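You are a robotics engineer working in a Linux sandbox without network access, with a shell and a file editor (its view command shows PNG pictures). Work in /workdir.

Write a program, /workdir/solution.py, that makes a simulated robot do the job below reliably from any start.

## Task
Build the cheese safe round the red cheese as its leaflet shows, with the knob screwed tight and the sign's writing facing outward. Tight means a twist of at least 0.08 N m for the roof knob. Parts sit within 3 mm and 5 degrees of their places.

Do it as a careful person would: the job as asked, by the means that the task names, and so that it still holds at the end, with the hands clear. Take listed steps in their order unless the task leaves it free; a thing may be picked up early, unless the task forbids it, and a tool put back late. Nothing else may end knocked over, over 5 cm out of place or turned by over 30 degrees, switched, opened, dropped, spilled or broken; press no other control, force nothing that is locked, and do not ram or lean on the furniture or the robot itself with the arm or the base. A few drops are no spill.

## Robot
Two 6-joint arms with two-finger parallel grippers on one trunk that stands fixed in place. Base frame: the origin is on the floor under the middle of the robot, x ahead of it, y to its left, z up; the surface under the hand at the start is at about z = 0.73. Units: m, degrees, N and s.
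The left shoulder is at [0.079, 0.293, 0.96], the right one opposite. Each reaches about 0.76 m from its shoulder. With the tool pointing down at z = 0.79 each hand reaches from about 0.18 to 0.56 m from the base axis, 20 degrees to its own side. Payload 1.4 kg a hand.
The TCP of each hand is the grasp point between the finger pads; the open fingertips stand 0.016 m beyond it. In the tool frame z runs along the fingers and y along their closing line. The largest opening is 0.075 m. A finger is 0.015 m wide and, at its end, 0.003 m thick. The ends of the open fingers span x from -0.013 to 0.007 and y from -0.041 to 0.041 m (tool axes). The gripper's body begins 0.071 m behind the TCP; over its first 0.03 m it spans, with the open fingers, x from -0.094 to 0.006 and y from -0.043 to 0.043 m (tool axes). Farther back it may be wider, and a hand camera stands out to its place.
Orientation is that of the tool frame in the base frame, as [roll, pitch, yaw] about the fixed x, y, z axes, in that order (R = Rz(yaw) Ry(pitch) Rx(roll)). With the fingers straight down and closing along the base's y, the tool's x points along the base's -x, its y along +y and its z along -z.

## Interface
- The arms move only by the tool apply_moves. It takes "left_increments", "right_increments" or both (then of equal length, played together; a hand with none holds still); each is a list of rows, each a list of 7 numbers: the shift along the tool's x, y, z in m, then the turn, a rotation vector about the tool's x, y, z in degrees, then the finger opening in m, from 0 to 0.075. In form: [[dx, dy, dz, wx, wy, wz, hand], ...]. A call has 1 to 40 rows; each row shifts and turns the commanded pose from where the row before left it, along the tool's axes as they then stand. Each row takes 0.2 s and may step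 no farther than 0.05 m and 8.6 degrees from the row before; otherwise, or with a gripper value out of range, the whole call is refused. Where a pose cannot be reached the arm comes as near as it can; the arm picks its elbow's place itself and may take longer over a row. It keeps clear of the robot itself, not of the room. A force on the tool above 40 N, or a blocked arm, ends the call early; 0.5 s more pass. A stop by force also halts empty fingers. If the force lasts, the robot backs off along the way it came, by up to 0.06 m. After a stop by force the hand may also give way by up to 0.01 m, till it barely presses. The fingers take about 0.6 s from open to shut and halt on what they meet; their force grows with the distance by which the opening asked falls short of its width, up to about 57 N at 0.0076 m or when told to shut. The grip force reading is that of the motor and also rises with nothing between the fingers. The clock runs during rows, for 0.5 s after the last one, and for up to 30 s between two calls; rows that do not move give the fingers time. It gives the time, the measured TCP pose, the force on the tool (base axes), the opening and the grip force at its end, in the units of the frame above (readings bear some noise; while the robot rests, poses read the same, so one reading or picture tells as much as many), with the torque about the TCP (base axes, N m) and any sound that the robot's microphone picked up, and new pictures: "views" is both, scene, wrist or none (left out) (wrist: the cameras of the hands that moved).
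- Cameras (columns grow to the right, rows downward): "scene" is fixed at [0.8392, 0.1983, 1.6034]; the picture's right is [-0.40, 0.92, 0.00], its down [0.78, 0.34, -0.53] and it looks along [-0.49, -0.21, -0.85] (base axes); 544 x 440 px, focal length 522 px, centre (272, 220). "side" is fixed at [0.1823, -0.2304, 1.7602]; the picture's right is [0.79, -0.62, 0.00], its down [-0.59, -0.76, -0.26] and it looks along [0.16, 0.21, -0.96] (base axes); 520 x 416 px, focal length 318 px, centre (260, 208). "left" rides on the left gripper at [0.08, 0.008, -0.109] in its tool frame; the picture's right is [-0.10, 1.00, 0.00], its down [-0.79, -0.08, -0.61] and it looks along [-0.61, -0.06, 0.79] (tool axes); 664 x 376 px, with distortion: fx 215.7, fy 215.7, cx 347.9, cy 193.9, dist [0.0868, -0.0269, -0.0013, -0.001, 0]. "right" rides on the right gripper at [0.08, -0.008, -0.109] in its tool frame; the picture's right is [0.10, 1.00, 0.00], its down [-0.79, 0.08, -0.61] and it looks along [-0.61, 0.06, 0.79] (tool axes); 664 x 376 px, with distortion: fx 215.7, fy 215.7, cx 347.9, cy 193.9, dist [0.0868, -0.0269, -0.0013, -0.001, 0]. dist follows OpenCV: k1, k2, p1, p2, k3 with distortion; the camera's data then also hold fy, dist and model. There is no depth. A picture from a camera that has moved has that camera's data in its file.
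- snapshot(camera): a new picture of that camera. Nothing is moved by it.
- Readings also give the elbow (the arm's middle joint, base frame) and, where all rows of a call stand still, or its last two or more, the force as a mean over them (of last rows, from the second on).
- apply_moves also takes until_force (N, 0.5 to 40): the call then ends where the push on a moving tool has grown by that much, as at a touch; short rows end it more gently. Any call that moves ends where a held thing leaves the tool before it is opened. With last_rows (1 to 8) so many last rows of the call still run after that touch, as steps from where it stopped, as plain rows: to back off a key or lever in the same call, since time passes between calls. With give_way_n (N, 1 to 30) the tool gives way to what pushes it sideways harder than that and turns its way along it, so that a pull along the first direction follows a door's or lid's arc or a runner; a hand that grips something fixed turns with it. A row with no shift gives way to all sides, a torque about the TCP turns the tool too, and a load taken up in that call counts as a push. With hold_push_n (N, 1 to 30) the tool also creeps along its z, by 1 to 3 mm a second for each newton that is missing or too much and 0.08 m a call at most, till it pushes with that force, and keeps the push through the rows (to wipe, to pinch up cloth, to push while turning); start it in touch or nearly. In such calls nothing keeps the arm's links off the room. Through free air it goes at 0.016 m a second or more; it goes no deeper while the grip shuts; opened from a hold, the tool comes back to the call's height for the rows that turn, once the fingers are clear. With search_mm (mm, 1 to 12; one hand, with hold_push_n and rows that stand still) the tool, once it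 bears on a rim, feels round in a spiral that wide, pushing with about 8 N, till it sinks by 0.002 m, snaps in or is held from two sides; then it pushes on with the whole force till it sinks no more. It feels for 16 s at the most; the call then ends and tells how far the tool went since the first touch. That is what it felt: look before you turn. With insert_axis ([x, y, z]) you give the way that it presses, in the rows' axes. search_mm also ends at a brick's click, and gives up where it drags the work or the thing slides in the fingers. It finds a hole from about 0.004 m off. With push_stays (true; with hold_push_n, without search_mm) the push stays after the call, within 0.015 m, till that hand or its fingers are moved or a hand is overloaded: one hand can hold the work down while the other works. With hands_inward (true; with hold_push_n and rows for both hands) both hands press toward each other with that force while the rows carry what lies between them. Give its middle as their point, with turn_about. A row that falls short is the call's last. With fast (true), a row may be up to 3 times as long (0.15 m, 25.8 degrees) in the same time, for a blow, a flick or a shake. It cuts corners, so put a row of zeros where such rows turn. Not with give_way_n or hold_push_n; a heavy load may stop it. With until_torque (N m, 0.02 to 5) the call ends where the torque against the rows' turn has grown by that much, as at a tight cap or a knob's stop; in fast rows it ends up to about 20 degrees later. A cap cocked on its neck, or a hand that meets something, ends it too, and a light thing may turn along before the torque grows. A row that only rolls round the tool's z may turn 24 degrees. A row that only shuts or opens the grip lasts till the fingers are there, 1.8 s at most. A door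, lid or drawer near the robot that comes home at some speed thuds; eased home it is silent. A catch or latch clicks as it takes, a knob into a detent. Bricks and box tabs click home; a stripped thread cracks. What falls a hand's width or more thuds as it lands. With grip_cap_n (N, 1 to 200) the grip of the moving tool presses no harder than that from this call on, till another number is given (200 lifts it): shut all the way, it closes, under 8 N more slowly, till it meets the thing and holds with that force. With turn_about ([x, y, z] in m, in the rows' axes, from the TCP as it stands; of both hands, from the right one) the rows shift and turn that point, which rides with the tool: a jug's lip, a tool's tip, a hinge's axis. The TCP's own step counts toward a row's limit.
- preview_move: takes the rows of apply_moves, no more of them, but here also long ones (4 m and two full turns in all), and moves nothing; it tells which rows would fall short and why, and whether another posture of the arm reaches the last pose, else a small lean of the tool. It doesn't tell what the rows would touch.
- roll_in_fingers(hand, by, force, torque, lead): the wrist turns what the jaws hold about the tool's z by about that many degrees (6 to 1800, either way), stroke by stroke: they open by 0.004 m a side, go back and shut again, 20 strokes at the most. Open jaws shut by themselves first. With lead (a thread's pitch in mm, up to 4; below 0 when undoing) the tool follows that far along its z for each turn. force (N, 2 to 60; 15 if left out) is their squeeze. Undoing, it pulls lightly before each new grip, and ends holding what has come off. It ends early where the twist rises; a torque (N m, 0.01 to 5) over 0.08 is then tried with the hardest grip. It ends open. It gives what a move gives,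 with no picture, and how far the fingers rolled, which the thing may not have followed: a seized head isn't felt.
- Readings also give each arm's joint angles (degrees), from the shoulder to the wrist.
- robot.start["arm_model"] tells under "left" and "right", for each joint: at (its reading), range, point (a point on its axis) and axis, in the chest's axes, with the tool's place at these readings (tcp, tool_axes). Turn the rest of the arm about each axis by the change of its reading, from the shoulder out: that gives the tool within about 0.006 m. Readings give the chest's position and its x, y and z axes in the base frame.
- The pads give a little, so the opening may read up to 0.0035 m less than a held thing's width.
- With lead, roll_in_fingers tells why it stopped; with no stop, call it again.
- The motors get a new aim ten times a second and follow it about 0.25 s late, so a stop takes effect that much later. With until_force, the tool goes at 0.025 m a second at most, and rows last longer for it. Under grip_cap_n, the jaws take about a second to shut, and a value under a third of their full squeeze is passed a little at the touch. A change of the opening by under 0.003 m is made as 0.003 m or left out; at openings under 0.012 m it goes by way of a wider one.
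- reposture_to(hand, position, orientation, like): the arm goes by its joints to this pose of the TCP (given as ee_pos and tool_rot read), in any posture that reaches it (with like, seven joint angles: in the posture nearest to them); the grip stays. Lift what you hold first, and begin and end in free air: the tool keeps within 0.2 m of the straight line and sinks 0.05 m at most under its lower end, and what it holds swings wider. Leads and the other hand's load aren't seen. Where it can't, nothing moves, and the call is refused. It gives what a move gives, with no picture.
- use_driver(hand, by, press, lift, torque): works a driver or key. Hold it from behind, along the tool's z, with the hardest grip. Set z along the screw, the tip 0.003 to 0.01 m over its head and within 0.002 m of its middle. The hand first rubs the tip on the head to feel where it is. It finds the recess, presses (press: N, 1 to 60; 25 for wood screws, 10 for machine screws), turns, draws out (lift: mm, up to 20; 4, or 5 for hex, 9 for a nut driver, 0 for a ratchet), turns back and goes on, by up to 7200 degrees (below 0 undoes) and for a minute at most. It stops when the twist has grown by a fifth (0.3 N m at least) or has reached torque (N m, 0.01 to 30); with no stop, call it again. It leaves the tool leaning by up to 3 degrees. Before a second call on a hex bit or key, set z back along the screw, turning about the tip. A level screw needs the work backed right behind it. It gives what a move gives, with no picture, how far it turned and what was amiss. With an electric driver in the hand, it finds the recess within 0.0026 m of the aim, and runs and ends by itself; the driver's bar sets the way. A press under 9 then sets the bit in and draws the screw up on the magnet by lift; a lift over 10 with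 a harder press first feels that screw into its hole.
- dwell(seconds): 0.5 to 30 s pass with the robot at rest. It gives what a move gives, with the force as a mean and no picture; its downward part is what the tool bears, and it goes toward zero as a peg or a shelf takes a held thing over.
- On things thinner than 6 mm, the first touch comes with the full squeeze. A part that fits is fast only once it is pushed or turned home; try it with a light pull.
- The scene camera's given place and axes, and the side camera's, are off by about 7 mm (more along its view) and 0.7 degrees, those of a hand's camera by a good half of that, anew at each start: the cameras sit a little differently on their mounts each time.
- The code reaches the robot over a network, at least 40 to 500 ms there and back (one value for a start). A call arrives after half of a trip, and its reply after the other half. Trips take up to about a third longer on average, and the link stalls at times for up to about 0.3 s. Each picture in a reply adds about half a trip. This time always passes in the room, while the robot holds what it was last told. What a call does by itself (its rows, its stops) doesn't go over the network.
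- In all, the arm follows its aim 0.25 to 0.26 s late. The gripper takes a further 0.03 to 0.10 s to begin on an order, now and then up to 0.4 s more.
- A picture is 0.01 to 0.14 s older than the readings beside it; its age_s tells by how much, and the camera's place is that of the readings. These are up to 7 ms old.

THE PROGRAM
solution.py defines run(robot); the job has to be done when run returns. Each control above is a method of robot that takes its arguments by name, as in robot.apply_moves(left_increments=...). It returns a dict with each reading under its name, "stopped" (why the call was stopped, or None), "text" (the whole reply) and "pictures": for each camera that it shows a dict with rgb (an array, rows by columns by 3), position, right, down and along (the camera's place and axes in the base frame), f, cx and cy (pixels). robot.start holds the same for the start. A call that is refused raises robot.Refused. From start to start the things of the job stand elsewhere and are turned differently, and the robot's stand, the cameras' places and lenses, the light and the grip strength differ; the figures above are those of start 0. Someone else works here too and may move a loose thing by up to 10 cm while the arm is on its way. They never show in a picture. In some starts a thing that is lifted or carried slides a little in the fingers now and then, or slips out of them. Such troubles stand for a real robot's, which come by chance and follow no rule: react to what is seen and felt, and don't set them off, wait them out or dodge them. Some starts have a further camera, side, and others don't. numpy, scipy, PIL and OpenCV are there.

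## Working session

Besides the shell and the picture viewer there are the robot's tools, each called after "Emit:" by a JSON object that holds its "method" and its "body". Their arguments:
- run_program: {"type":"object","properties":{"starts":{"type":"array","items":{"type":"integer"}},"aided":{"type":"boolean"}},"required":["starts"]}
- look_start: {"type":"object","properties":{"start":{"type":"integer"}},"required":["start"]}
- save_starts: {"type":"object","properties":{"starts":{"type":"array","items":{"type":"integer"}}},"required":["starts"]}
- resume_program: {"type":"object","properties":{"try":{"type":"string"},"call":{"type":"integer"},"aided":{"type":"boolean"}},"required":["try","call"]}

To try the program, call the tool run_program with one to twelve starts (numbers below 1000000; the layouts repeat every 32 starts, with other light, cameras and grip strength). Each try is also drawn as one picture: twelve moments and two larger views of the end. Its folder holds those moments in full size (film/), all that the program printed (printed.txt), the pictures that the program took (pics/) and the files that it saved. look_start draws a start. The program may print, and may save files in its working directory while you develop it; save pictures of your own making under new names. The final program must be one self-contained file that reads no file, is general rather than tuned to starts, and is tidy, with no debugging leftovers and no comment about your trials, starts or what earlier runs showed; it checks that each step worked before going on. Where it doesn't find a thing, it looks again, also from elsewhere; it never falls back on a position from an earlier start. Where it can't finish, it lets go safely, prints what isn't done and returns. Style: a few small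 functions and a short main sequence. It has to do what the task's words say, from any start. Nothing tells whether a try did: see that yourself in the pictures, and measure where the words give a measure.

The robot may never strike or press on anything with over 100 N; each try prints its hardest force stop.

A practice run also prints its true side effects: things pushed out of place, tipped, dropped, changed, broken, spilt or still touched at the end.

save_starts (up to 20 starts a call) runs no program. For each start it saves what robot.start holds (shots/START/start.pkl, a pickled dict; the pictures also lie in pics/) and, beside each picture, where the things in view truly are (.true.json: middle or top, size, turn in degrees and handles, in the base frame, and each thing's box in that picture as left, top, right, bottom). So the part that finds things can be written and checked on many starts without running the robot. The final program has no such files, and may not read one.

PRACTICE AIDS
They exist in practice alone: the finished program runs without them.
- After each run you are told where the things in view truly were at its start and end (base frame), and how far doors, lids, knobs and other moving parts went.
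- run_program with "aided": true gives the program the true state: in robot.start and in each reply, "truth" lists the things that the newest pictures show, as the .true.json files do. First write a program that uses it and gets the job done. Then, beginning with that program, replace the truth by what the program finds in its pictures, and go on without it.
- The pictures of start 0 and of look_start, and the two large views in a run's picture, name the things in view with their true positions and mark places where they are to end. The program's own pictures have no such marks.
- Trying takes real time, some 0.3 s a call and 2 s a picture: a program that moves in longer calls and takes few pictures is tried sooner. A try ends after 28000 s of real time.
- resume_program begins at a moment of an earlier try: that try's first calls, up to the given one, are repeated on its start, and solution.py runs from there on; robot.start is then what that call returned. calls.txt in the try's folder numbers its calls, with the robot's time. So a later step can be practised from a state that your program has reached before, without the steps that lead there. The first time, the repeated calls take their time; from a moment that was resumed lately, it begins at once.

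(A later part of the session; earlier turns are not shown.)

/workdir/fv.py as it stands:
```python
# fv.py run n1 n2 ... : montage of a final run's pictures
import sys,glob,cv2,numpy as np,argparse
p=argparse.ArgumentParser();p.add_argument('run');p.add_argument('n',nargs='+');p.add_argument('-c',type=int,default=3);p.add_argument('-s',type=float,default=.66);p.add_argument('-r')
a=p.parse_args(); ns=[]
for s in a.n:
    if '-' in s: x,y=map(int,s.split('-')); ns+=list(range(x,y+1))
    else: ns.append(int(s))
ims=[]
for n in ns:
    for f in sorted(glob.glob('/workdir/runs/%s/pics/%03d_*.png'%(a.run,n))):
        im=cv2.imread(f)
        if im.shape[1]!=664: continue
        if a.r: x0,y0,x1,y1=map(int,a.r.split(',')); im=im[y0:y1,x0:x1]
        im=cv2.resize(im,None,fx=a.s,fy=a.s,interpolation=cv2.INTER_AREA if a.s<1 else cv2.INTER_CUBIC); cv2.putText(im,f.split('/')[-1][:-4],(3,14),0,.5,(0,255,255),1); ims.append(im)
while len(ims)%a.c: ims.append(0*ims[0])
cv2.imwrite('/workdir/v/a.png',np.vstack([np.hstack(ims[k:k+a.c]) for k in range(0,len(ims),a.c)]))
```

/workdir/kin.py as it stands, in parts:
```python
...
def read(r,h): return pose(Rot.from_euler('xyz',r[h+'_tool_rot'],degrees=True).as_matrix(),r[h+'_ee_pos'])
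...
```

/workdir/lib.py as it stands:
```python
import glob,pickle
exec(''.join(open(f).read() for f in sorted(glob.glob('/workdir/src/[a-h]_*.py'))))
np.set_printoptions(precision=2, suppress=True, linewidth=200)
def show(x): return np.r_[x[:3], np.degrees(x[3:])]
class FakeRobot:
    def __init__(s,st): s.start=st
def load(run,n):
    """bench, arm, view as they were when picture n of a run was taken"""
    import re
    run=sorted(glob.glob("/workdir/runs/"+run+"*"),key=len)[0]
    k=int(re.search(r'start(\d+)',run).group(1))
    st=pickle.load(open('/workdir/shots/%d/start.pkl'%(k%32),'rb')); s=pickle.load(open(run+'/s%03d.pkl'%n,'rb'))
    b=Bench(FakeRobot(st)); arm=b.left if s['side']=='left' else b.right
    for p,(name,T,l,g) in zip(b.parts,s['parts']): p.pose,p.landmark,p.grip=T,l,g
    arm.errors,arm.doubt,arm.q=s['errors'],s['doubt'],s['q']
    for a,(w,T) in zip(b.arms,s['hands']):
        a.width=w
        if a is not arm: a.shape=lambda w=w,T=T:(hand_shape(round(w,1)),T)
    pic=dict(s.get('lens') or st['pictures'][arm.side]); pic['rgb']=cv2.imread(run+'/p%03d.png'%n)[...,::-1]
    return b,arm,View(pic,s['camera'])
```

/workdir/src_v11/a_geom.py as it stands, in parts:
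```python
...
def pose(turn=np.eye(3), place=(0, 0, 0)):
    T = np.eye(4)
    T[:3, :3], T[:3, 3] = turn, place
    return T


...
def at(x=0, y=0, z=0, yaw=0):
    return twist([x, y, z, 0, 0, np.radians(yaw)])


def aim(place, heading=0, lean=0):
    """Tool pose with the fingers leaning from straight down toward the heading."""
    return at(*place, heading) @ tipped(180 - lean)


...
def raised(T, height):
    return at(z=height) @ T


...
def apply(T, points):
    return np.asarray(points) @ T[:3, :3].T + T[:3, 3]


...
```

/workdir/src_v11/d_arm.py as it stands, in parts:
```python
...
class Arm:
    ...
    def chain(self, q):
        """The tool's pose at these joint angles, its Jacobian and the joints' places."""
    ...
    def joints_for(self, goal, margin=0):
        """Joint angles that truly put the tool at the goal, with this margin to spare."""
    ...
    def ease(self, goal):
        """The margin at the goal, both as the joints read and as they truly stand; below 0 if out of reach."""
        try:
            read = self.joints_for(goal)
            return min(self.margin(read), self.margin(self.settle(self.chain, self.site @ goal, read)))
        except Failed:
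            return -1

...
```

View /workdir/v/a.png

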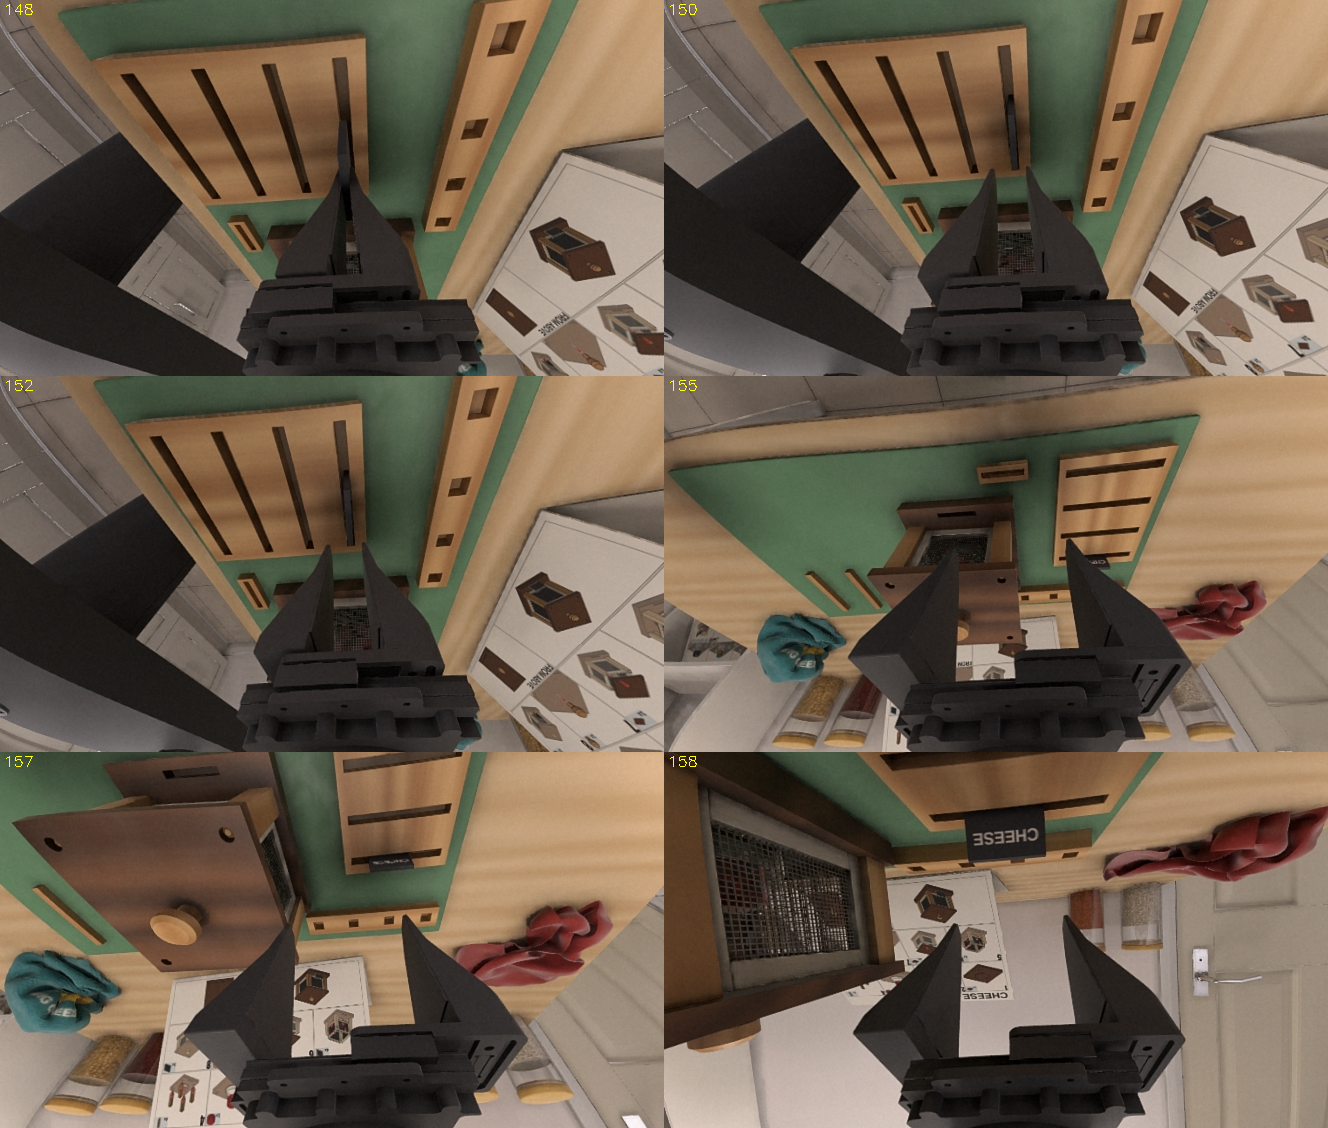

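```bash
cd /workdir && sed -n '/===== sign/,$p' runs/035_start124/dev.log | grep -v 'fit .* look\|step\|picture\|views' | cut -c1-190 | head -70; grep -A3 -B12 'fell short' runs/035_start112/dev.log | cut -c1-260 | head -50
```

```text
[609] ===== sign call 609 real 1170
[609] grip sign
[609] grip sign left [ 0.  0. 38.] lean 5 head -90 -90 merit 25
[609] travel right spare 0.0 15
[610] right 15 rows  tool [ -38.9  -226.47  162.48] lag [ 1.09 -0.56  2.55] F [-0.2  0.6  1.4] w 73.0 t 1276.4
[611] right 3 rows  tool [ -39.67 -226.04  160.38] lag [ 0.29 -0.16  0.45] F [0.  0.8 0.2] w 0.0 t 1280.3
[611] travel left spare 0.0 12
[612] left 12 rows  tool [-172.65  117.96   92.88] lag [2.24 0.84 3.29] F [-0.4  3.1 -0.7] w 24.0 t 1283.6
[613]    fit 124 refit:sign m 0.38 n 62 [-0.43  0.12 -0.   -0.    0.08  0.07]
[613] trouble the sign is not where it was
[614] left 3 rows  tool [-171.23  117.37   93.7 ] lag [2.54 0.04 3.89] F [-0.5  2.  -0.1] w 45.1 t 1287.0
[615] left 8 rows  tool [-170.4   117.64  136.46] lag [ 0.92  0.22 -2.24] F [ 0.2  1.6 -1.4] w 45.1 t 1289.4
[616] left 9 rows  tool [-170.16  117.    141.18] lag [ 1.33 -0.35  2.66] F [-0.3 -0.7 -0.6] w 45.1 t 1291.9
[617] right 3 rows  tool [ -39.67 -225.95  160.38] lag [ 0.29 -0.06  0.45] F [0.4 0.7 0.3] w 21.1 t 1293.4
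[618] right 8 rows  tool [ -40.37 -224.77  201.92] lag [-0.66  1.17 -3.52] F [-0.3  0.  -1.3] w 21.1 t 1295.8
[619] right 9 rows  tool [ -40.19 -225.96  205.6 ] lag [-0.5  -0.01  0.2 ] F [-1.   0.5 -0.3] w 21.1 t 1298.3
[620] base [ 0.43 -0.27 -0.01  0.01  0.01 -0.21] [([-10.0, 0.0, 24.0], -90.0, 0)]
[621] search sign merit 0.80 False
[622] search sign merit 0.80 False
[622] travel right spare 0.0 8
[623] right 8 rows  tool [-187.59 -259.46  209.19] lag [ 2.32  0.28 -0.62] F [ 4.2 -0.6  1.4] w 74.6 t 1313.8
[624] search sign merit 0.84 (array([-175.14,  117.32,   12.  ]), np.float64(0.1034168219823773), 'true-believed [ 0.1 -0.4  0. ] yaw -90.0 tilt 0')
[624] travel left spare 0.0 15
[625] left 15 rows  tool [-175.73  117.93  208.26] lag [-0.31  0.39 -1.8 ] F [-3.5  4.6 -2.4] w 74.9 t 1319.4
[626] search sign merit 0.98 (array([-175.27,  117.32,   11.97]), np.float64(0.42305207597878763), 'true-believed [ 0.1 -0.4  0. ] yaw -90.0 tilt 0')
[626] grip sign
[627] search sign merit 0.99 (array([-175.57,  117.21,   11.97]), np.float64(0.7880991483049633), 'true-believed [ 0.3 -0.2  0. ] yaw -90.0 tilt 0')
[627] grip sign left [ 0.  0. 38.] lean 50 head -90 -90 merit 25
[627] travel right spare 0.0 8
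[628] right 8 rows  tool [ -39.93 -227.18  162.55] lag [ 0.25 -1.31  2.62] F [ 3.7 -1.2  1.1] w 74.6 t 1325.5
[629] right 3 rows  tool [ -39.98 -226.4   160.39] lag [ 0.15 -0.51  0.42] F [-1.8  1.4 -0.3] w 0.0 t 1329.8
[629] travel left spare 0.0 17
[630] left 17 rows  tool [-175.19  117.74   88.79] lag [-0.06 -0.44 -0.48] F [ 1.6 -2.  -0.3] w 24.0 t 1334.1
[631]    fit 131 refit:sign m 0.83 n 97 [ 0.16  0.01  0.38  0.33 -0.57 -0.12]
[631] hover sign [ 0.01 -0.08  0.38  0.33 -0.57 -0.12] true-believed [ 0.1 -0.2 -0.3] yaw -90.0 tilt 0
[632] left 6 rows  tool [-173.38  115.27   54.8 ] lag [ 1.64 -1.8   4.52] F [0.6 0.8 1.8] w 24.0 t 1337.5
[633] left 9 rows  tool [-174.6   117.17   52.  ] lag [0.33 0.13 1.61] F [ 0.1  0.8 -0.1] w 24.0 t 1340.0
[635] left 9 rows  tool [-174.62  116.8    49.84] lag [ 0.67 -0.26  1.33] F [-0.2 -0.5 -1.4] w 24.0 t 1343.8
[636] left 3 rows {'grip_cap_n': 200} tool [-174.52  116.88   49.87] lag [ 0.77 -0.16  1.33] F [-0.1  0.9  0.9] w 4.1 t 1345.3
[636] gripped sign 4.1000000000000005
[638] left 6 rows  tool [-175.7   118.98   82.06] lag [-0.7   1.33 -1.71] F [ 0.3 -0.6 -2.6] w 4.1 t 1348.5
[639]    follow 134 sign m 0.81 [ 0.82 -0.82  0.38 -0.78 -0.18 -0.46] true-believed [-0.2 -0.4 -0.7] yaw -90.0 tilt 1 0.77/57 0.66/75 0.45/56 0.37/55 0.81/68 0.60/73
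[639] travel left spare 0.0 9
[640] left 9 rows  tool [-32.06 251.32  92.29] lag [-0.75 -0.07  1.22] F [-6.   0.1  1. ] w 4.1 t 1352.8
[641] left 1 rows  tool [-31.35 252.08  91.61] lag [0.   0.03 1.5 ] F [-1.7  0.2  0.5] w 4.1 t 1353.7
[642] left 9 rows  tool [-30.63 251.69  90.67] lag [ 0.65 -0.39  0.46] F [ 0.9  0.  -0.6] w 4.1 t 1356.2
[643]    fit 135 refit:base m 0.67 n 192 [ 0.04 -0.81  0.    0.    0.   -0.13]
[644]    fit 136 watch m 0.68 n 771 [ 0.65  2.68 -0.63  0.07  0.08  0.36]
[644]    follow 135 sign m 0.57 [-0.02  0.11  0.62  0.04  0.05 -0.  ] true-believed [ 0.4  0.  -1.4] yaw -89.0 tilt 1 0.57/73 0.48/74 0.40/73 0.34/72 0.58/69 0.45/75
[645] left 13 rows  tool [-35.9  251.71  82.6 ] lag [ 2.35 -0.29  3.08] F [-0.3 -0.7  1.1] w 4.1 t 1363.5
[646] left 2 rows  tool [-38.72 252.64  76.61] lag [ 2.07 -0.17  2.1 ] F [-0.2  0.2 -0.2] w 4.1 t 1364.6
[647] left 2 rows  tool [-38.7  252.49  72.44] lag [ 2.48 -0.31  2.97] F [0.3 0.8 0.8] w 4.1 t 1365.7
[648] left 2 rows  tool [-39.47 252.42  67.78] lag [ 2.2  -0.42  3.28] F [-0.4  0.4  0.8] w 4.1 t 1366.8
[649] left 2 rows  tool [-38.6  251.65  67.27] lag [ 3.11 -1.16  7.83] F [0.  0.6 4.1] w 4.1 t 1368.0
[649] sink [ 0.74 -1.2   0.64 -0.55 -0.72 -0.03] level -8 true-believed [-0.4 -0.  -0.6] yaw -89.0 tilt 1
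[649] rim -0.6
[650] left 16 rows  tool [-28.73 251.31  75.34] lag [ 2.51 -0.62  2.11] F [-0.1 -0.3  1.6] w 4.1 t 1371.9
[651] left 2 rows  tool [-32.1  253.    70.52] lag [ 1.63 -0.35  2.31] F [ 0.9 -0.7  2. ] w 4.1 t 1373.0
[652] left 2 rows  tool [-31.61 252.64  65.93] lag [ 2.15 -0.27  2.72] F [-1.4 -0.4  0.8] w 4.1 t 1374.1
[653] left 2 rows  tool [-31.21 252.67  60.67] lag [ 2.56 -0.28  2.55] F [0.1 0.1 2. ] w 4.1 t 1375.2
[654] left 2 rows  tool [-32.   252.71  54.79] lag [ 1.71 -0.26  2.97] F [-0.4 -0.1  0.7] w 4.1 t 1376.3
[655] left 3 rows  tool [-31.09 251.55  50.36] lag [ 2.7  -1.42  7.82] F [-3.4  0.4  4.8] w 4.1 t 1377.7
[656] left 2 rows  tool [-30.91 251.02  50.01] lag [ 2.98 -1.87 14.95] F [-1.8  2.1  9. ] w 4.1 t 1378.8
[656] sink [  1.18  -2.29 -17.25  -1.27  -0.33  -0.03] level -33 true-believed [-0.   0.8  0.3] yaw -89.0 tilt 1
[657] left 9 rows  tool [-30.58 250.42  50.63] lag [ 7.09 -7.02 11.88] F [2.2 0.5 3.8] w 4.1 t 1381.3
[657] press [ 1.21 -2.33  0.6  -0.41  0.13  0.13]
[658] left 2 rows  tool [-30.47 250.81  50.64] lag [ 7.2  -6.63 11.59] F [1.1 0.1 3.7] w 4.1 t 1382.4
[658] press [ 1.36 -1.95  0.37 -0.42  0.06  0.1 ]
[658] tried 0.4 true-believed [-0.4  0.8 -0.4] yaw -89.0 tilt 0
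[659] left 2 rows  tool [-30.16 250.71  51.06] lag [ 1.76 -1.35  2.57] F [0.4 0.  0.2] w 4.1 t 1383.6
[674]    fit 140 refit:knob m 0.70 n 136 [ 0.01 -0.02 -0.51  0.01 -0.    0.  ]
[674]    fit 141 refit:base m 0.70 n 807 [ 0.51 -0.04  0.    0.   -0.    0.17]
[674]    fit 141 refit:knob m 0.37 n 16 [-0.    0.   -0.48  0.   -0.   -0.  ]
[674] stroke knob [-0.2   0.09 11.95] true-believed [-0.   0.1 -0.2] yaw -98.0 tilt 0 [-60.98  68.99   0.01  -0.    -0.01  -1.36]
[675] right 11 rows  tool [-58.5   69.38 163.94] lag [ 1.51 -0.38 -0.12] F [5.  3.9 1.2] w 51.9 t 1330.2
[676] right 9 rows  tool [-59.51  68.65 162.67] lag [ 0.37 -1.   -1.4 ] F [0.7 0.7 0.3] w 51.9 t 1332.6
[677] right 3 rows {'grip_cap_n': 25} tool [-59.34  67.95 161.29] lag [ 0.47 -1.6  -2.8 ] F [-4.  -1.8  0.1] w 30.6 t 1334.9
[678] right 5 rows  tool [-60.54  69.18 161.25] lag [1.82 1.25 4.22] F [ 0.1 -1.   3.3] w 30.6 t 1336.5
[678] twist 0.61 30.599999999999998
[679] right 1 rows  tool [-61.2   69.6  161.24] lag [-1.48  0.14 -3.  ] F [-9.1 -5.7  0.5] w 30.6 t 1337.3
[680]    !! apply_moves None ["right hand out of reach, approached as far as the arm can: row 1 (row 1: the arm can't take that pose from this posture; short by 0.0 m and 3.0 degrees)"]
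[680]    !! stopped at [-61.35  69.7  161.34] F [2.2 0.5 0.3]
[680] trouble the right arm fell short
[681] left 3 rows  tool [-102.    292.81  161.73] lag [-0.65  0.25  2.19] F [ 0.1 -0.1 -0.2] w 21.0 t 1340.1
[682] left 8 rows  tool [-103.36  292.74  207.15] lag [-1.03 -0.2   0.46] F [ 5.5 -1.7  0.5] w 21.0 t 1342.3
[683] left 9 rows  tool [-101.94  293.31  210.38] lag [0.38 0.35 3.85] F [-0.5  0.7 -0.5] w 21.0 t 1344.6
--
[706]    fit 147 refit:knob m 0.61 n 137 [ 0.09 -0.01  0.09  0.01  0.02  0.  ]
[706]    fit 148 refit:base m 0.69 n 808 [ 0.8   0.39 -0.   -0.   -0.    0.95]
[706]    fit 148 refit:knob m 0.39 n 27 [-0.   -0.    0.22 -0.   -0.   -0.  ]
[706] stroke knob [-0.1   0.06 12.24] true-believed [-0.9 -1.  -0.5] yaw -98.0 tilt 0 [-61.19  69.13   0.    -0.    -0.01  -1.53]
[707] right 6 rows  tool [-58.43  68.71 165.98] lag [ 1.65 -1.35  1.67] F [ 2.4  1.6 -0.5] w 51.6 t 1397.3
[708] right 9 rows  tool [-60.22  70.25 162.57] lag [-0.19  0.14 -1.71] F [-0.2 -0.1 -0.4] w 51.6 t 1399.7
[709] right 3 rows {'grip_cap_n': 25} tool [-60.28  70.36 164.84] lag [-0.19  0.14  0.59] F [1.6 1.9 1.1] w 30.6 t 1402.1
[710] right 5 rows  tool [-60.09  67.99 164.61] lag [ 2.53 -0.33  7.33] F [4.  1.4 3.5] w 30.6 t 1403.7
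[710] twist 0.55 30.599999999999998
[711] right 1 rows  tool [-60.03  67.96 164.8 ] lag [ 0.06 -1.84  0.27] F [-6.3 -3.3 -1.9] w 30.6 t 1404.4
[712]    !! apply_moves None ["right hand out of reach, approached as far as the arm can: row 1 (row 1: the arm can't take that pose from this posture; short by 0.0 m and 3.0 degrees)"]
[712]    !! stopped at [-60.46  68.38 164.79] F [0.5 0.5 0.9]
[712] trouble the right arm fell short
[713] left 3 rows  tool [-104.3   294.03  161.18] lag [-1.94 -0.11  1.13] F [0.6 0.7 0.2] w 21.0 t 1407.2
[714] left 8 rows  tool [-104.58  293.66  204.25] lag [ 0.07 -0.65 -1.8 ] F [-0.2  0.2 -0.8] w 21.0 t 1409.4
[715] left 9 rows  tool [-104.86  294.54  206.88] lag [-0.22  0.2   0.99] F [ 1.9 -0.9 -0.3] w 21.0 t 1411.8
```

```bash
cd /workdir && cat > sl.py <<'EOF'
import glob,re
n=0
for d in sorted(glob.glob('runs/0[2-9]*/dev.log')):
    cur=None; L=open(d).read().split('\n'); full=any('===== sign' in l for l in L) and any('===== dish' in l for l in L); n+=full
    last=''
    for i,l in enumerate(L):
        if '=====' in l: cur=l.split('===== ')[1].split(' call')[0]
        if ' rows ' in l: last=l
        if 'left the tool' in l or ('slipped' in l and 'left the tool' not in L[i-1] and 'left the tool' not in L[i-2]):
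            print(d[5:-8],cur,'|',l[:70],'|',re.sub(r' +',' ',last)[:70])
print(n)
EOF
python3 sl.py; python3 fv.py 034_start120 40-175 -c 5 -s .42
```

```text
022_start2 screwing | [481]    !! apply_moves stopped in row 38 (left hand): the held thing  | [480] left 3 rows {'grip_cap_n': 8} tool [-67.19 69.57 160.86] lag [-0
024_start16 screwing | [518]    !! apply_moves stopped in row 19 (right hand): the held thing | [517] right 3 rows {'grip_cap_n': 25} tool [-62.65 70.54 164.43] lag [
024_start16 screwing | [518] trouble stopped in row 19 (right hand): the held thing left the  | [517] right 3 rows {'grip_cap_n': 25} tool [-62.65 70.54 164.43] lag [
024_start16 screwing | [541]    !! apply_moves stopped in row 23 (right hand): the held thing | [540] right 3 rows {'grip_cap_n': 25} tool [-62.88 68.52 165.93] lag [
024_start16 screwing | [541] trouble stopped in row 23 (right hand): the held thing left the  | [540] right 3 rows {'grip_cap_n': 25} tool [-62.88 68.52 165.93] lag [
024_start16 screwing | [582]    !! apply_moves stopped in row 20 (right hand): the held thing | [581] right 3 rows {'grip_cap_n': 25} tool [-61.89 69.04 161.37] lag [
024_start16 screwing | [582] trouble stopped in row 20 (right hand): the held thing left the  | [581] right 3 rows {'grip_cap_n': 25} tool [-61.89 69.04 161.37] lag [
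024_start16 screwing | [623]    !! apply_moves stopped in row 19 (right hand): the held thing | [622] right 3 rows {'grip_cap_n': 25} tool [-61.49 69.61 166.64] lag [
024_start16 screwing | [623] trouble stopped in row 19 (right hand): the held thing left the  | [622] right 3 rows {'grip_cap_n': 25} tool [-61.49 69.61 166.64] lag [
024_start16 screwing | [646]    !! apply_moves stopped in row 20 (right hand): the held thing | [645] right 3 rows {'grip_cap_n': 25} tool [-61.36 67.88 167.24] lag [
024_start16 screwing | [646] trouble stopped in row 20 (right hand): the held thing left the  | [645] right 3 rows {'grip_cap_n': 25} tool [-61.36 67.88 167.24] lag [
028_start35 roof | [458]    !! apply_moves stopped in row 6 (right hand): the held thing  | [456] right 3 rows {'grip_cap_n': 200} tool [ 27.54 -219.13 52.45] lag
028_start35 screwing | [682]    !! apply_moves stopped in row 7 (right hand): the held thing  | [681] right 8 rows tool [-57.56 77.79 160.43] lag [7.32 8.6 4.65] F [3
028_start35 screwing | [682] trouble stopped in row 7 (right hand): the held thing left the t | [681] right 8 rows tool [-57.56 77.79 160.43] lag [7.32 8.6 4.65] F [3
028_start41 screwing | [635]    !! apply_moves stopped in row 5 (left hand): the held thing l | [634] left 8 rows tool [-57.26 71.48 166. ] lag [11.79 -6.11 12.22] F 
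028_start41 screwing | [635] trouble stopped in row 5 (left hand): the held thing left the to | [634] left 8 rows tool [-57.26 71.48 166. ] lag [11.79 -6.11 12.22] F 
028_start48 screwing | [755]    !! apply_moves stopped in row 5 (right hand): the held thing  | [754] right 6 rows tool [-52.54 68.85 159.58] lag [9.09 2.33 2.63] F [
028_start48 screwing | [755] trouble stopped in row 5 (right hand): the held thing left the t | [754] right 6 rows tool [-52.54 68.85 159.58] lag [9.09 2.33 2.63] F [
029_start34 roof | [427] trouble the roof slipped from the fingers | [425] right 3 rows {'grip_cap_n': 200} tool [ 25.28 -219.13 51.1 ] lag
029_start34 roof | [428]    !! apply_moves stopped in row 1 (right hand): the held thing  | [425] right 3 rows {'grip_cap_n': 200} tool [ 25.28 -219.13 51.1 ] lag
029_start95 dish | [25]    !! apply_moves stopped in row 5 (right hand): the held thing l | [23] right 6 rows tool [-183.25 -167.15 68.44] lag [-4.36 -1.5 -3.19] 
033_start47 screwing | [635]    !! apply_moves stopped in row 5 (left hand): the held thing l | [634] left 8 rows tool [-57.51 71.49 169.26] lag [13.1 -6.55 15.96] F 
033_start47 screwing | [635] trouble stopped in row 5 (left hand): the held thing left the to | [634] left 8 rows tool [-57.51 71.49 169.26] lag [13.1 -6.55 15.96] F 
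035_start109 sign | [664]    !! apply_moves stopped in row 2 (left hand): the held thing l | [663] left 16 rows tool [-31.67 249.17 81.89] lag [ 0.3 -1.77 4.44] F 
50
```

View /workdir/v/a.png

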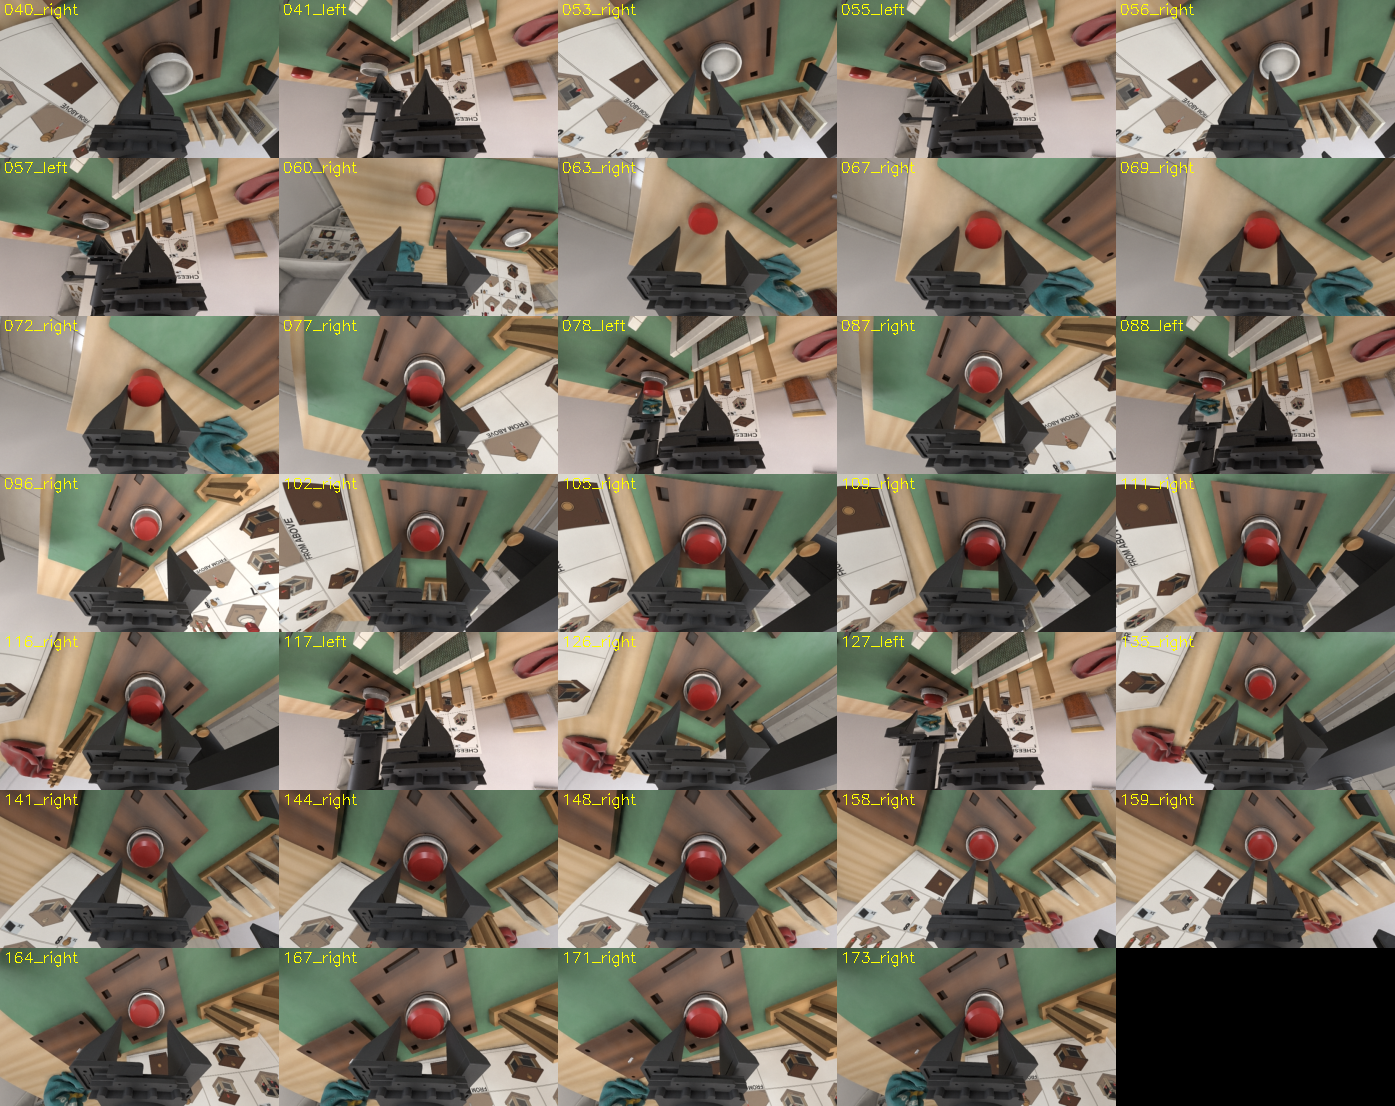

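```bash
cd /workdir && sed -n '/===== sign/,$p' runs/035_start124/dev.log | grep -v 'fit .* look\|step\|views' | cut -c1-190 | sed -n '84,150p'; grep -h 'grip sign .*lean [456]' runs/03[235]*/dev.log | cut -d' ' -f4- | sort | uniq -c
```

```text
[660] left 3 rows  tool [-31.25 251.12  51.03] lag [ 0.66 -0.95  2.47] F [-1.4 -0.3  0.9] w 25.0 t 1385.2
[661] left 8 rows  tool [-32.02 251.08  93.59] lag [-0.83 -0.03 -2.6 ] F [ 0.1  0.2 -3.3] w 25.0 t 1387.5
[662] picture 137 left
[662] search sign merit 0.89 (array([-29.97, 252.25,  13.7 ]), np.float64(0.6737494660913996), 'true-believed [-0.8 -1.3 -0.7] yaw -89.0 tilt 0')
[663] picture 138 left
[663] search sign merit 0.88 (array([-29.54, 252.85,  13.77]), np.float64(1.2082062587570017), 'true-believed [-1.  -1.8 -0.8] yaw -89.0 tilt 0')
[663] grip sign left [-6.  0. 42.] lean 50 head 1 -0 merit 19
[663] travel left spare 0.0 23
[664] left 23 rows  tool [-34.12 251.49 100.14] lag [ 2.28 -1.3   4.05] F [0.3 0.3 1.9] w 71.5 t 1396.5
[665] picture 139 left
[665]    fit 139 refit:sign m 0.64 n 95 [-0.67 -1.99 -0.8  -0.18  0.12 -1.07]
[665] hover sign [-0.63 -1.8  -0.79 -0.18  0.12 -1.07] true-believed [-0.3  0.2  0. ] yaw -89.0 tilt 0
[666] left 6 rows  tool [-34.97 250.29  58.5 ] lag [ 1.95 -0.41  3.76] F [-0.8  0.7  1.7] w 71.5 t 1399.8
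[667] left 9 rows  tool [-36.03 250.14  55.75] lag [ 0.83 -0.65  0.98] F [-0.1  0.  -1. ] w 71.5 t 1402.3
[668] picture 140 left
[669] left 9 rows  tool [-37.53 250.15  54.92] lag [ 0.37 -1.53  0.81] F [ 1.8 -1.6 -1.7] w 71.5 t 1406.0
[670] left 3 rows {'grip_cap_n': 200} tool [-36.32 250.17  55.53] lag [ 1.47 -1.53  1.41] F [-0.2 -0.6 -0.6] w 51.1 t 1407.5
[670] gripped sign 51.1
[671] picture 141 left
[672] left 6 rows  tool [-39.51 252.17  87.35] lag [-1.45  0.77 -1.96] F [ 0.4  0.  -1.6] w 51.1 t 1410.8
[673] picture 142 left
[673]    follow 142 sign m 0.62 [-0.07 -0.9   0.04  0.03  0.06 -0.08] true-believed [ 0.  -0.4 -0.6] yaw -89.0 tilt 1 0.62/104 0.72/46 0.62/74 0.59/48 0.70/91 0.61/77
[673] travel left spare 0.0 27
[674] left 27 rows  tool [-92.54  -2.52 106.93] lag [-1.25 -1.56  5.24] F [-1.9  3.8  0.4] w 50.9 t 1421.4
[675] left 1 rows  tool [-94.16  -3.16 104.5 ] lag [-0.58 -1.57  4.49] F [ 1.  -6.  -0.6] w 50.9 t 1422.3
[676] left 9 rows  tool [-93.71  -1.5  100.99] lag [-0.16  0.02  0.85] F [-0.6  0.1  0.4] w 50.9 t 1424.8
[677] picture 143 left
[677]    fit 143 refit:base m 0.46 n 575 [-0.04  0.33 -0.    0.    0.    0.18]
[678] picture 144 right
[678]    fit 144 watch m 0.64 n 712 [ 0.54  2.42 -0.44  0.12  0.1   0.27]
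[678]    follow 143 sign m 0.57 [-1.03 -0.39  0.24 -0.17  0.34  0.29] true-believed [-0.   0.2 -0.5] yaw -90.0 tilt 1 0.57/99 0.57/99 0.39/89 0.23/123 0.57/100 0.56/100
[679] left 13 rows  tool [-98.98  -2.7   96.05] lag [ 1.1  -1.58  6.37] F [-0.3  0.2  0.7] w 50.9 t 1433.2
[680] left 2 rows  tool [-100.22    0.71   90.48] lag [ 1.35 -0.72  5.72] F [ 1.1 -2.5 -0.2] w 50.9 t 1434.4
[681] left 2 rows  tool [-100.69    0.44   85.1 ] lag [ 1.1  -0.04  5.28] F [ 0.1 -0.2  0.7] w 50.9 t 1435.5
[682] left 2 rows  tool [-101.05    0.18   79.07] lag [0.51 0.35 4.25] F [-0.6  2.5  0.2] w 50.9 t 1436.6
[683] left 2 rows  tool [-100.35   -1.07   76.61] lag [ 0.6  -0.26  6.87] F [-0.6  1.4  1.8] w 50.9 t 1437.7
[684] left 2 rows  tool [-99.55  -1.67  76.07] lag [ 1.37 -0.78 11.36] F [-1.2  2.9  3.5] w 50.9 t 1438.8
[684] sink [ 1.21 -1.63 -0.19 -0.52 -0.43  0.11] level -13 true-believed [ 1.5 -0.1  0.2] yaw -89.0 tilt 0
[684] rim 0.2
[685] left 16 rows  tool [-92.21  -1.57  87.85] lag [ 0.66 -0.32  5.23] F [-0.9 -0.3  1.4] w 50.9 t 1442.8
[686] left 2 rows  tool [-92.38  -0.47  82.99] lag [ 1.83 -0.65  5.43] F [ 1.2 -3.5 -0.8] w 50.9 t 1443.9
[687] left 2 rows  tool [-93.93  -0.17  78.6 ] lag [ 1.41 -0.58  5.96] F [-0.1 -0.5  0.3] w 50.9 t 1445.0
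[688] left 2 rows  tool [-93.3   -1.35  76.63] lag [ 1.54 -1.59  9.13] F [-0.2 -0.1  0.9] w 50.9 t 1446.1
[688] sink [ 0.3  -1.36  0.54 -0.61 -0.22 -0.04] level -10 true-believed [ 1.3  0.6 -0.6] yaw -89.0 tilt 1
[689] left 10 rows  tool [-92.88  -1.37  76.23] lag [ 7.17 -7.61 16.64] F [ 0.5 -0.5  2.4] w 50.9 t 1448.8
[689] press [ 0.39 -0.95 -0.45 -0.02  0.23 -0.13]
[689] tried 16.1 true-believed [ 1.1 -0.6 -0.1] yaw -90.0 tilt 1
[690] left 17 rows  tool [-93.03  -2.21  88.4 ] lag [ 0.66 -1.68  5.82] F [1.1 0.6 0.6] w 50.9 t 1452.9
[691] left 2 rows  tool [-94.18   1.2   82.38] lag [ 0.9  -0.81  4.82] F [ 0.4 -1.2  1.6] w 50.9 t 1454.0
[692] left 2 rows  tool [-93.93   0.77  78.  ] lag [ 1.27 -0.63  5.47] F [ 0.  -0.2  0.8] w 50.9 t 1455.2
[693] left 2 rows  tool [-95.07   0.03  75.07] lag [ 0.53 -1.25  7.54] F [ 0.8 -2.4  0.1] w 50.9 t 1456.3
[694] left 2 rows  tool [-94.38   0.74  67.53] lag [ 1.16 -0.56  5.  ] F [ 0.6 -0.2 -0.8] w 50.9 t 1457.4
[695] left 2 rows  tool [-94.49   0.44  61.44] lag [ 1.08 -0.75  6.18] F [0.6 0.3 0. ] w 50.9 t 1458.5
[696] left 3 rows  tool [-95.09   0.13  59.8 ] lag [ 0.55 -0.9  14.36] F [-2.6  6.6  4.6] w 50.9 t 1459.8
[696] sink [ -0.38  -0.4  -16.25  -0.28  -0.63  -0.26] level -32 true-believed [2.  0.  0.2] yaw -90.0 tilt 0
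[697] left 10 rows  tool [-94.13  -0.08  60.22] lag [ 6.87 -7.26 17.21] F [-0.2 -0.2  3.6] w 50.9 t 1462.5
[697] press [-0.03 -0.27  0.34  0.16  0.21 -0.18]
[698] left 2 rows  tool [-93.94   0.03  60.24] lag [ 7.02 -7.16 16.99] F [-0.1 -0.1  3.4] w 50.9 t 1463.6
[698] press [ 0.16 -0.12  0.12  0.23  0.2  -0.1 ]
[698] tried 0.1 true-believed [ 1.1 -1.  -0.1] yaw -90.0 tilt 1
[699] left 2 rows  tool [-93.56  -0.1   61.23] lag [ 2.13 -1.79  4.61] F [ 0.7 -2.7 -1. ] w 50.9 t 1464.8
[700] left 3 rows  tool [-94.5    2.25  59.94] lag [1.23 0.51 3.21] F [-1.   1.3 -0.6] w 72.0 t 1466.3
[701] left 8 rows  tool [-93.34   3.01 103.48] lag [ 1.25  0.76 -1.54] F [-1.6  2.7 -1.9] w 72.0 t 1468.6
[702] picture 145 left
[702]    fit 145 refit:base m 0.48 n 531 [ 0.01  0.19 -0.    0.    0.    0.11]
[703] picture 146 right
[703]    fit 146 watch m 0.64 n 713 [ 0.64  1.64 -0.45  0.11  0.13  0.09]
      2 left [ 0.  0. 38.] lean 5 head -90 -90 merit 24
      8 left [ 0.  0. 38.] lean 5 head -90 -90 merit 25
      1 left [ 0.  0. 38.] lean 50 head -90 -90 merit 25
      1 left [-6.  0. 42.] lean 50 head -0 -0 merit 23
      4 left [-6.  0. 42.] lean 50 head -0 -0 merit 27
      1 left [-6.  0. 42.] lean 50 head -0 -1 merit 21
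      1 left [-6.  0. 42.] lean 50 head -0 -1 merit 25
      4 left [-6.  0. 42.] lean 50 head -0 -1 merit 27
      1 left [-6.  0. 42.] lean 50 head -0 -1 merit 28
      2 left [-6.  0. 42.] lean 50 head -0 -1 merit 29
      1 left [-6.  0. 42.] lean 50 head -0 -2 merit 25
      1 left [-6.  0. 42.] lean 50 head -0 0 merit 26
      1 left [-6.  0. 42.] lean 50 head -0 1 merit 28
      1 left [-6.  0. 42.] lean 50 head -1 -1 merit 29
      1 left [-6.  0. 42.] lean 50 head 0 -0 merit 24
      1 left [-6.  0. 42.] lean 50 head 0 -0 merit 29
      1 left [-6.  0. 42.] lean 50 head 0 -2 merit 21
      1 left [-6.  0. 42.] lean 50 head 0 0 merit 27
      1 left [-6.  0. 42.] lean 50 head 0 0 merit 29
      1 left [-6.  0. 42.] lean 50 head 1 -0 merit 13
      1 left [-6.  0. 42.] lean 50 head 1 -0 merit 17
      1 left [-6.  0. 42.] lean 50 head 1 -0 merit 19
      1 left [-6.  0. 42.] lean 50 head 2 1 merit 29
      1 left [-7.  0. 42.] lean 55 head 1 -0 merit 27
      1 left [-7.  0. 42.] lean 55 head 1 0 merit 30
      1 right [-6.  0. 42.] lean 50 head 1 -1 merit 25
      1 right [-6.  0. 42.] lean 50 head 1 -1 merit 29
```

```bash
cd /workdir && cat > t1.py <<'EOF'
from lib import *
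import lib,sys
lib.log=lambda *a:0
import types,sys as S
m=types.ModuleType('<run_path>'); m.__dict__.update(lib.__dict__); S.modules['<run_path>']=m
def ck(run,step):
    return pickle.load(open(glob.glob('runs/%s/ck_%s.pkl'%(run,step))[0],'rb'))[0]
def margins(arm,q):
    (x,_,z),(front,middle,half)=apply(arm.chain(q)[0],arm.BALLS).T,arm.TRUNK.T[...,None]
    room=np.hypot(np.maximum(x-front,0),np.maximum(abs(z-middle)-half,0))-arm.RADII
    return np.degrees(q).round(),np.degrees(np.minimum(q-arm.limits[:,0],arm.limits[:,1]-q)).round(),room.min(0).round()
if __name__=='__main__':
  for run in sys.argv[1:]:
    b=ck(run,'sign'); print(run,np.degrees(b.left.limits).round().tolist())
    for arm in b.arms:
      for lean in (40,45,50,55,65):
        for rise in (0,39):
            T=raised(b.base.pose@at(-89,0,18)@aim((0,0,37),0,lean)@at(z=-8),rise)
            try: q=arm.joints_for(T,-50); print(arm.side,lean,rise,*margins(arm,q),'ease %.0f'%arm.ease(T),'room %.0f'%b.room(arm,T,71,[b.sign]))
            except Failed as e: print(arm.side,lean,rise,e)
EOF
python3 t1.py 035_start124
```

```text
035_start124 [[-148.0, 173.0], [-88.0, 118.0], [23.0, 175.0], [-88.0, 88.0], [2.0, 178.0], [-118.0, 118.0]]
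left 40 0 [ 65.  48.  82.  27. 126.  58.] [108.  70.  59.  61.  52.  60.] [ 12.  69. 108.] ease 12 room -3
left 40 39 [ 65.  45.  79.  34. 126.  58.] [108.  73.  56.  54.  52.  60.] [ 18.  70. 115.] ease 18 room -2
left 45 0 [ 67.  48.  85.  22. 130.  58.] [106.  70.  62.  66.  48.  60.] [  8.  54. 102.] ease 8 room 3
left 45 39 [ 67.  44.  83.  28. 130.  58.] [106.  74.  60.  60.  48.  60.] [ 11.  55. 109.] ease 11 room 1
left 50 0 [ 68.  47.  89.  17. 135.  58.] [105.  71.  66.  71.  43.  60.] [ 6. 41. 96.] ease 6 room 8
left 50 39 [ 68.  43.  87.  23. 135.  57.] [105.  75.  64.  65.  43.  61.] [  7.  41. 103.] ease 7 room 4
left 55 0 [ 70.  47.  92.  11. 140.  57.] [103.  71.  69.  77.  38.  61.] [ 5. 28. 90.] ease 5 room 9
left 55 39 [ 70.  42.  90.  18. 140.  57.] [103.  76.  67.  70.  38.  61.] [ 6. 28. 97.] ease 6 room 7
left 65 0 [ 73.  48.  97.  -1. 150.  53.] [100.  70.  74.  87.  28.  65.] [16.  5. 79.] ease 5 room 10
left 65 39 [ 72.  43.  96.   5. 150.  53.] [101.  75.  73.  83.  28.  65.] [ 7.  5. 85.] ease 5 room 9
right 40 0 [ 41.  14. 145. -12. 113.  39.] [132. 102.  30.  76.  65.  79.] [ 16.  76. 112.] ease 16 room -3
right 40 39 [ 40.   5. 142.  -1. 113.  39.] [133.  93.  33.  87.  65.  79.] [ 21.  77. 117.] ease 20 room -2
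right 45 0 [ 43.  14. 149. -20. 117.  39.] [130. 102.  26.  68.  61.  79.] [ 12.  62. 106.] ease 12 room 3
right 45 39 [ 42.   4. 146.  -8. 117.  39.] [131.  92.  29.  80.  61.  79.] [ 13.  62. 111.] ease 13 room 1
right 50 0 [ 45.  15. 153. -29. 121.  39.] [128. 103.  22.  59.  57.  79.] [ 10.  48. 100.] ease 10 room 8
right 50 39 [ 45.   4. 150. -16. 121.  38.] [128.  92.  25.  72.  57.  80.] [ 10.  48. 105.] ease 10 room 4
right 55 0 [ 47.  17. 156. -38. 125.  38.] [126. 101.  19.  50.  53.  80.] [ 9. 35. 94.] ease 9 room 9
right 55 39 [ 47.   5. 154. -24. 125.  38.] [126.  93.  21.  64.  53.  80.] [ 9. 35. 99.] ease 9 room 7
right 65 0 [ 51.  27. 161. -62. 133.  34.] [122.  91.  14.  26.  45.  84.] [22. 11. 84.] ease 11 room 10
right 65 39 [ 51.  11. 161. -46. 133.  34.] [122.  99.  14.  42.  45.  84.] [10. 12. 88.] ease 10 room 9
```

```bash
cd /workdir && python3 fv.py 034_start124 724 730 732 736 745 783 859 934 976 981 987 990 994 999 1010-1030 -c 4 -s 1.1 -r 190,20,510,260; sed -n '728,750p;934,1002p' runs/034_start124/calls.txt | cut -d' ' -f1,2 | tr '\n' ';'
```

```text
728 1530.5;729 1531.6;730 1532.7;731 1533.8;732 1537.8;733 1538.9;734 1540.0;735 1541.2;736 1544.1;737 1548.2;738 1549.3;739 1550.4;740 1551.5;741 1554.5;742 1558.6;743 1559.7;744 1560.8;745 1562.1;746 1565.1;747 1569.2;748 1570.3;749 1571.4;750 1572.5;934 1933.9;935 1936.0;936 1937.1;937 1939.6;938 1940.5;939 1942.7;940 1944.7;941 1945.8;942 1948.3;943 1949.2;944 1951.1;945 1953.0;946 1953.9;947 1956.5;948 1957.3;949 1959.5;950 1961.5;951 1962.7;952 1965.2;953 1966.1;954 1968.0;955 1969.9;956 1971.2;957 1972.8;958 1974.3;959 1976.6;960 1979.2;961 1980.1;962 2011.2;963 2021.2;964 2023.1;965 2026.2;966 2027.1;967 2031.1;968 2032.4;969 2033.8;970 2036.1;971 2038.6;972 2039.5;973 2070.5;974 2076.2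;975 2078.0;976 2079.6;977 2080.5;978 2083.7;979 2085.0;980 2086.3;981 2088.6;982 2091.1;983 2092.0;984 2123.0;985 2128.9;986 2130.7;987 2132.4;988 2133.3;989 2141.2;990 2142.1;991 2145.3;992 2147.0;993 2149.7;994 2150.6;995 2153.9;996 2154.9;997 2158.5;998 2159.4;999 2162.1;1000 2163.0;1001 2166.1;1002 2167.0;
```

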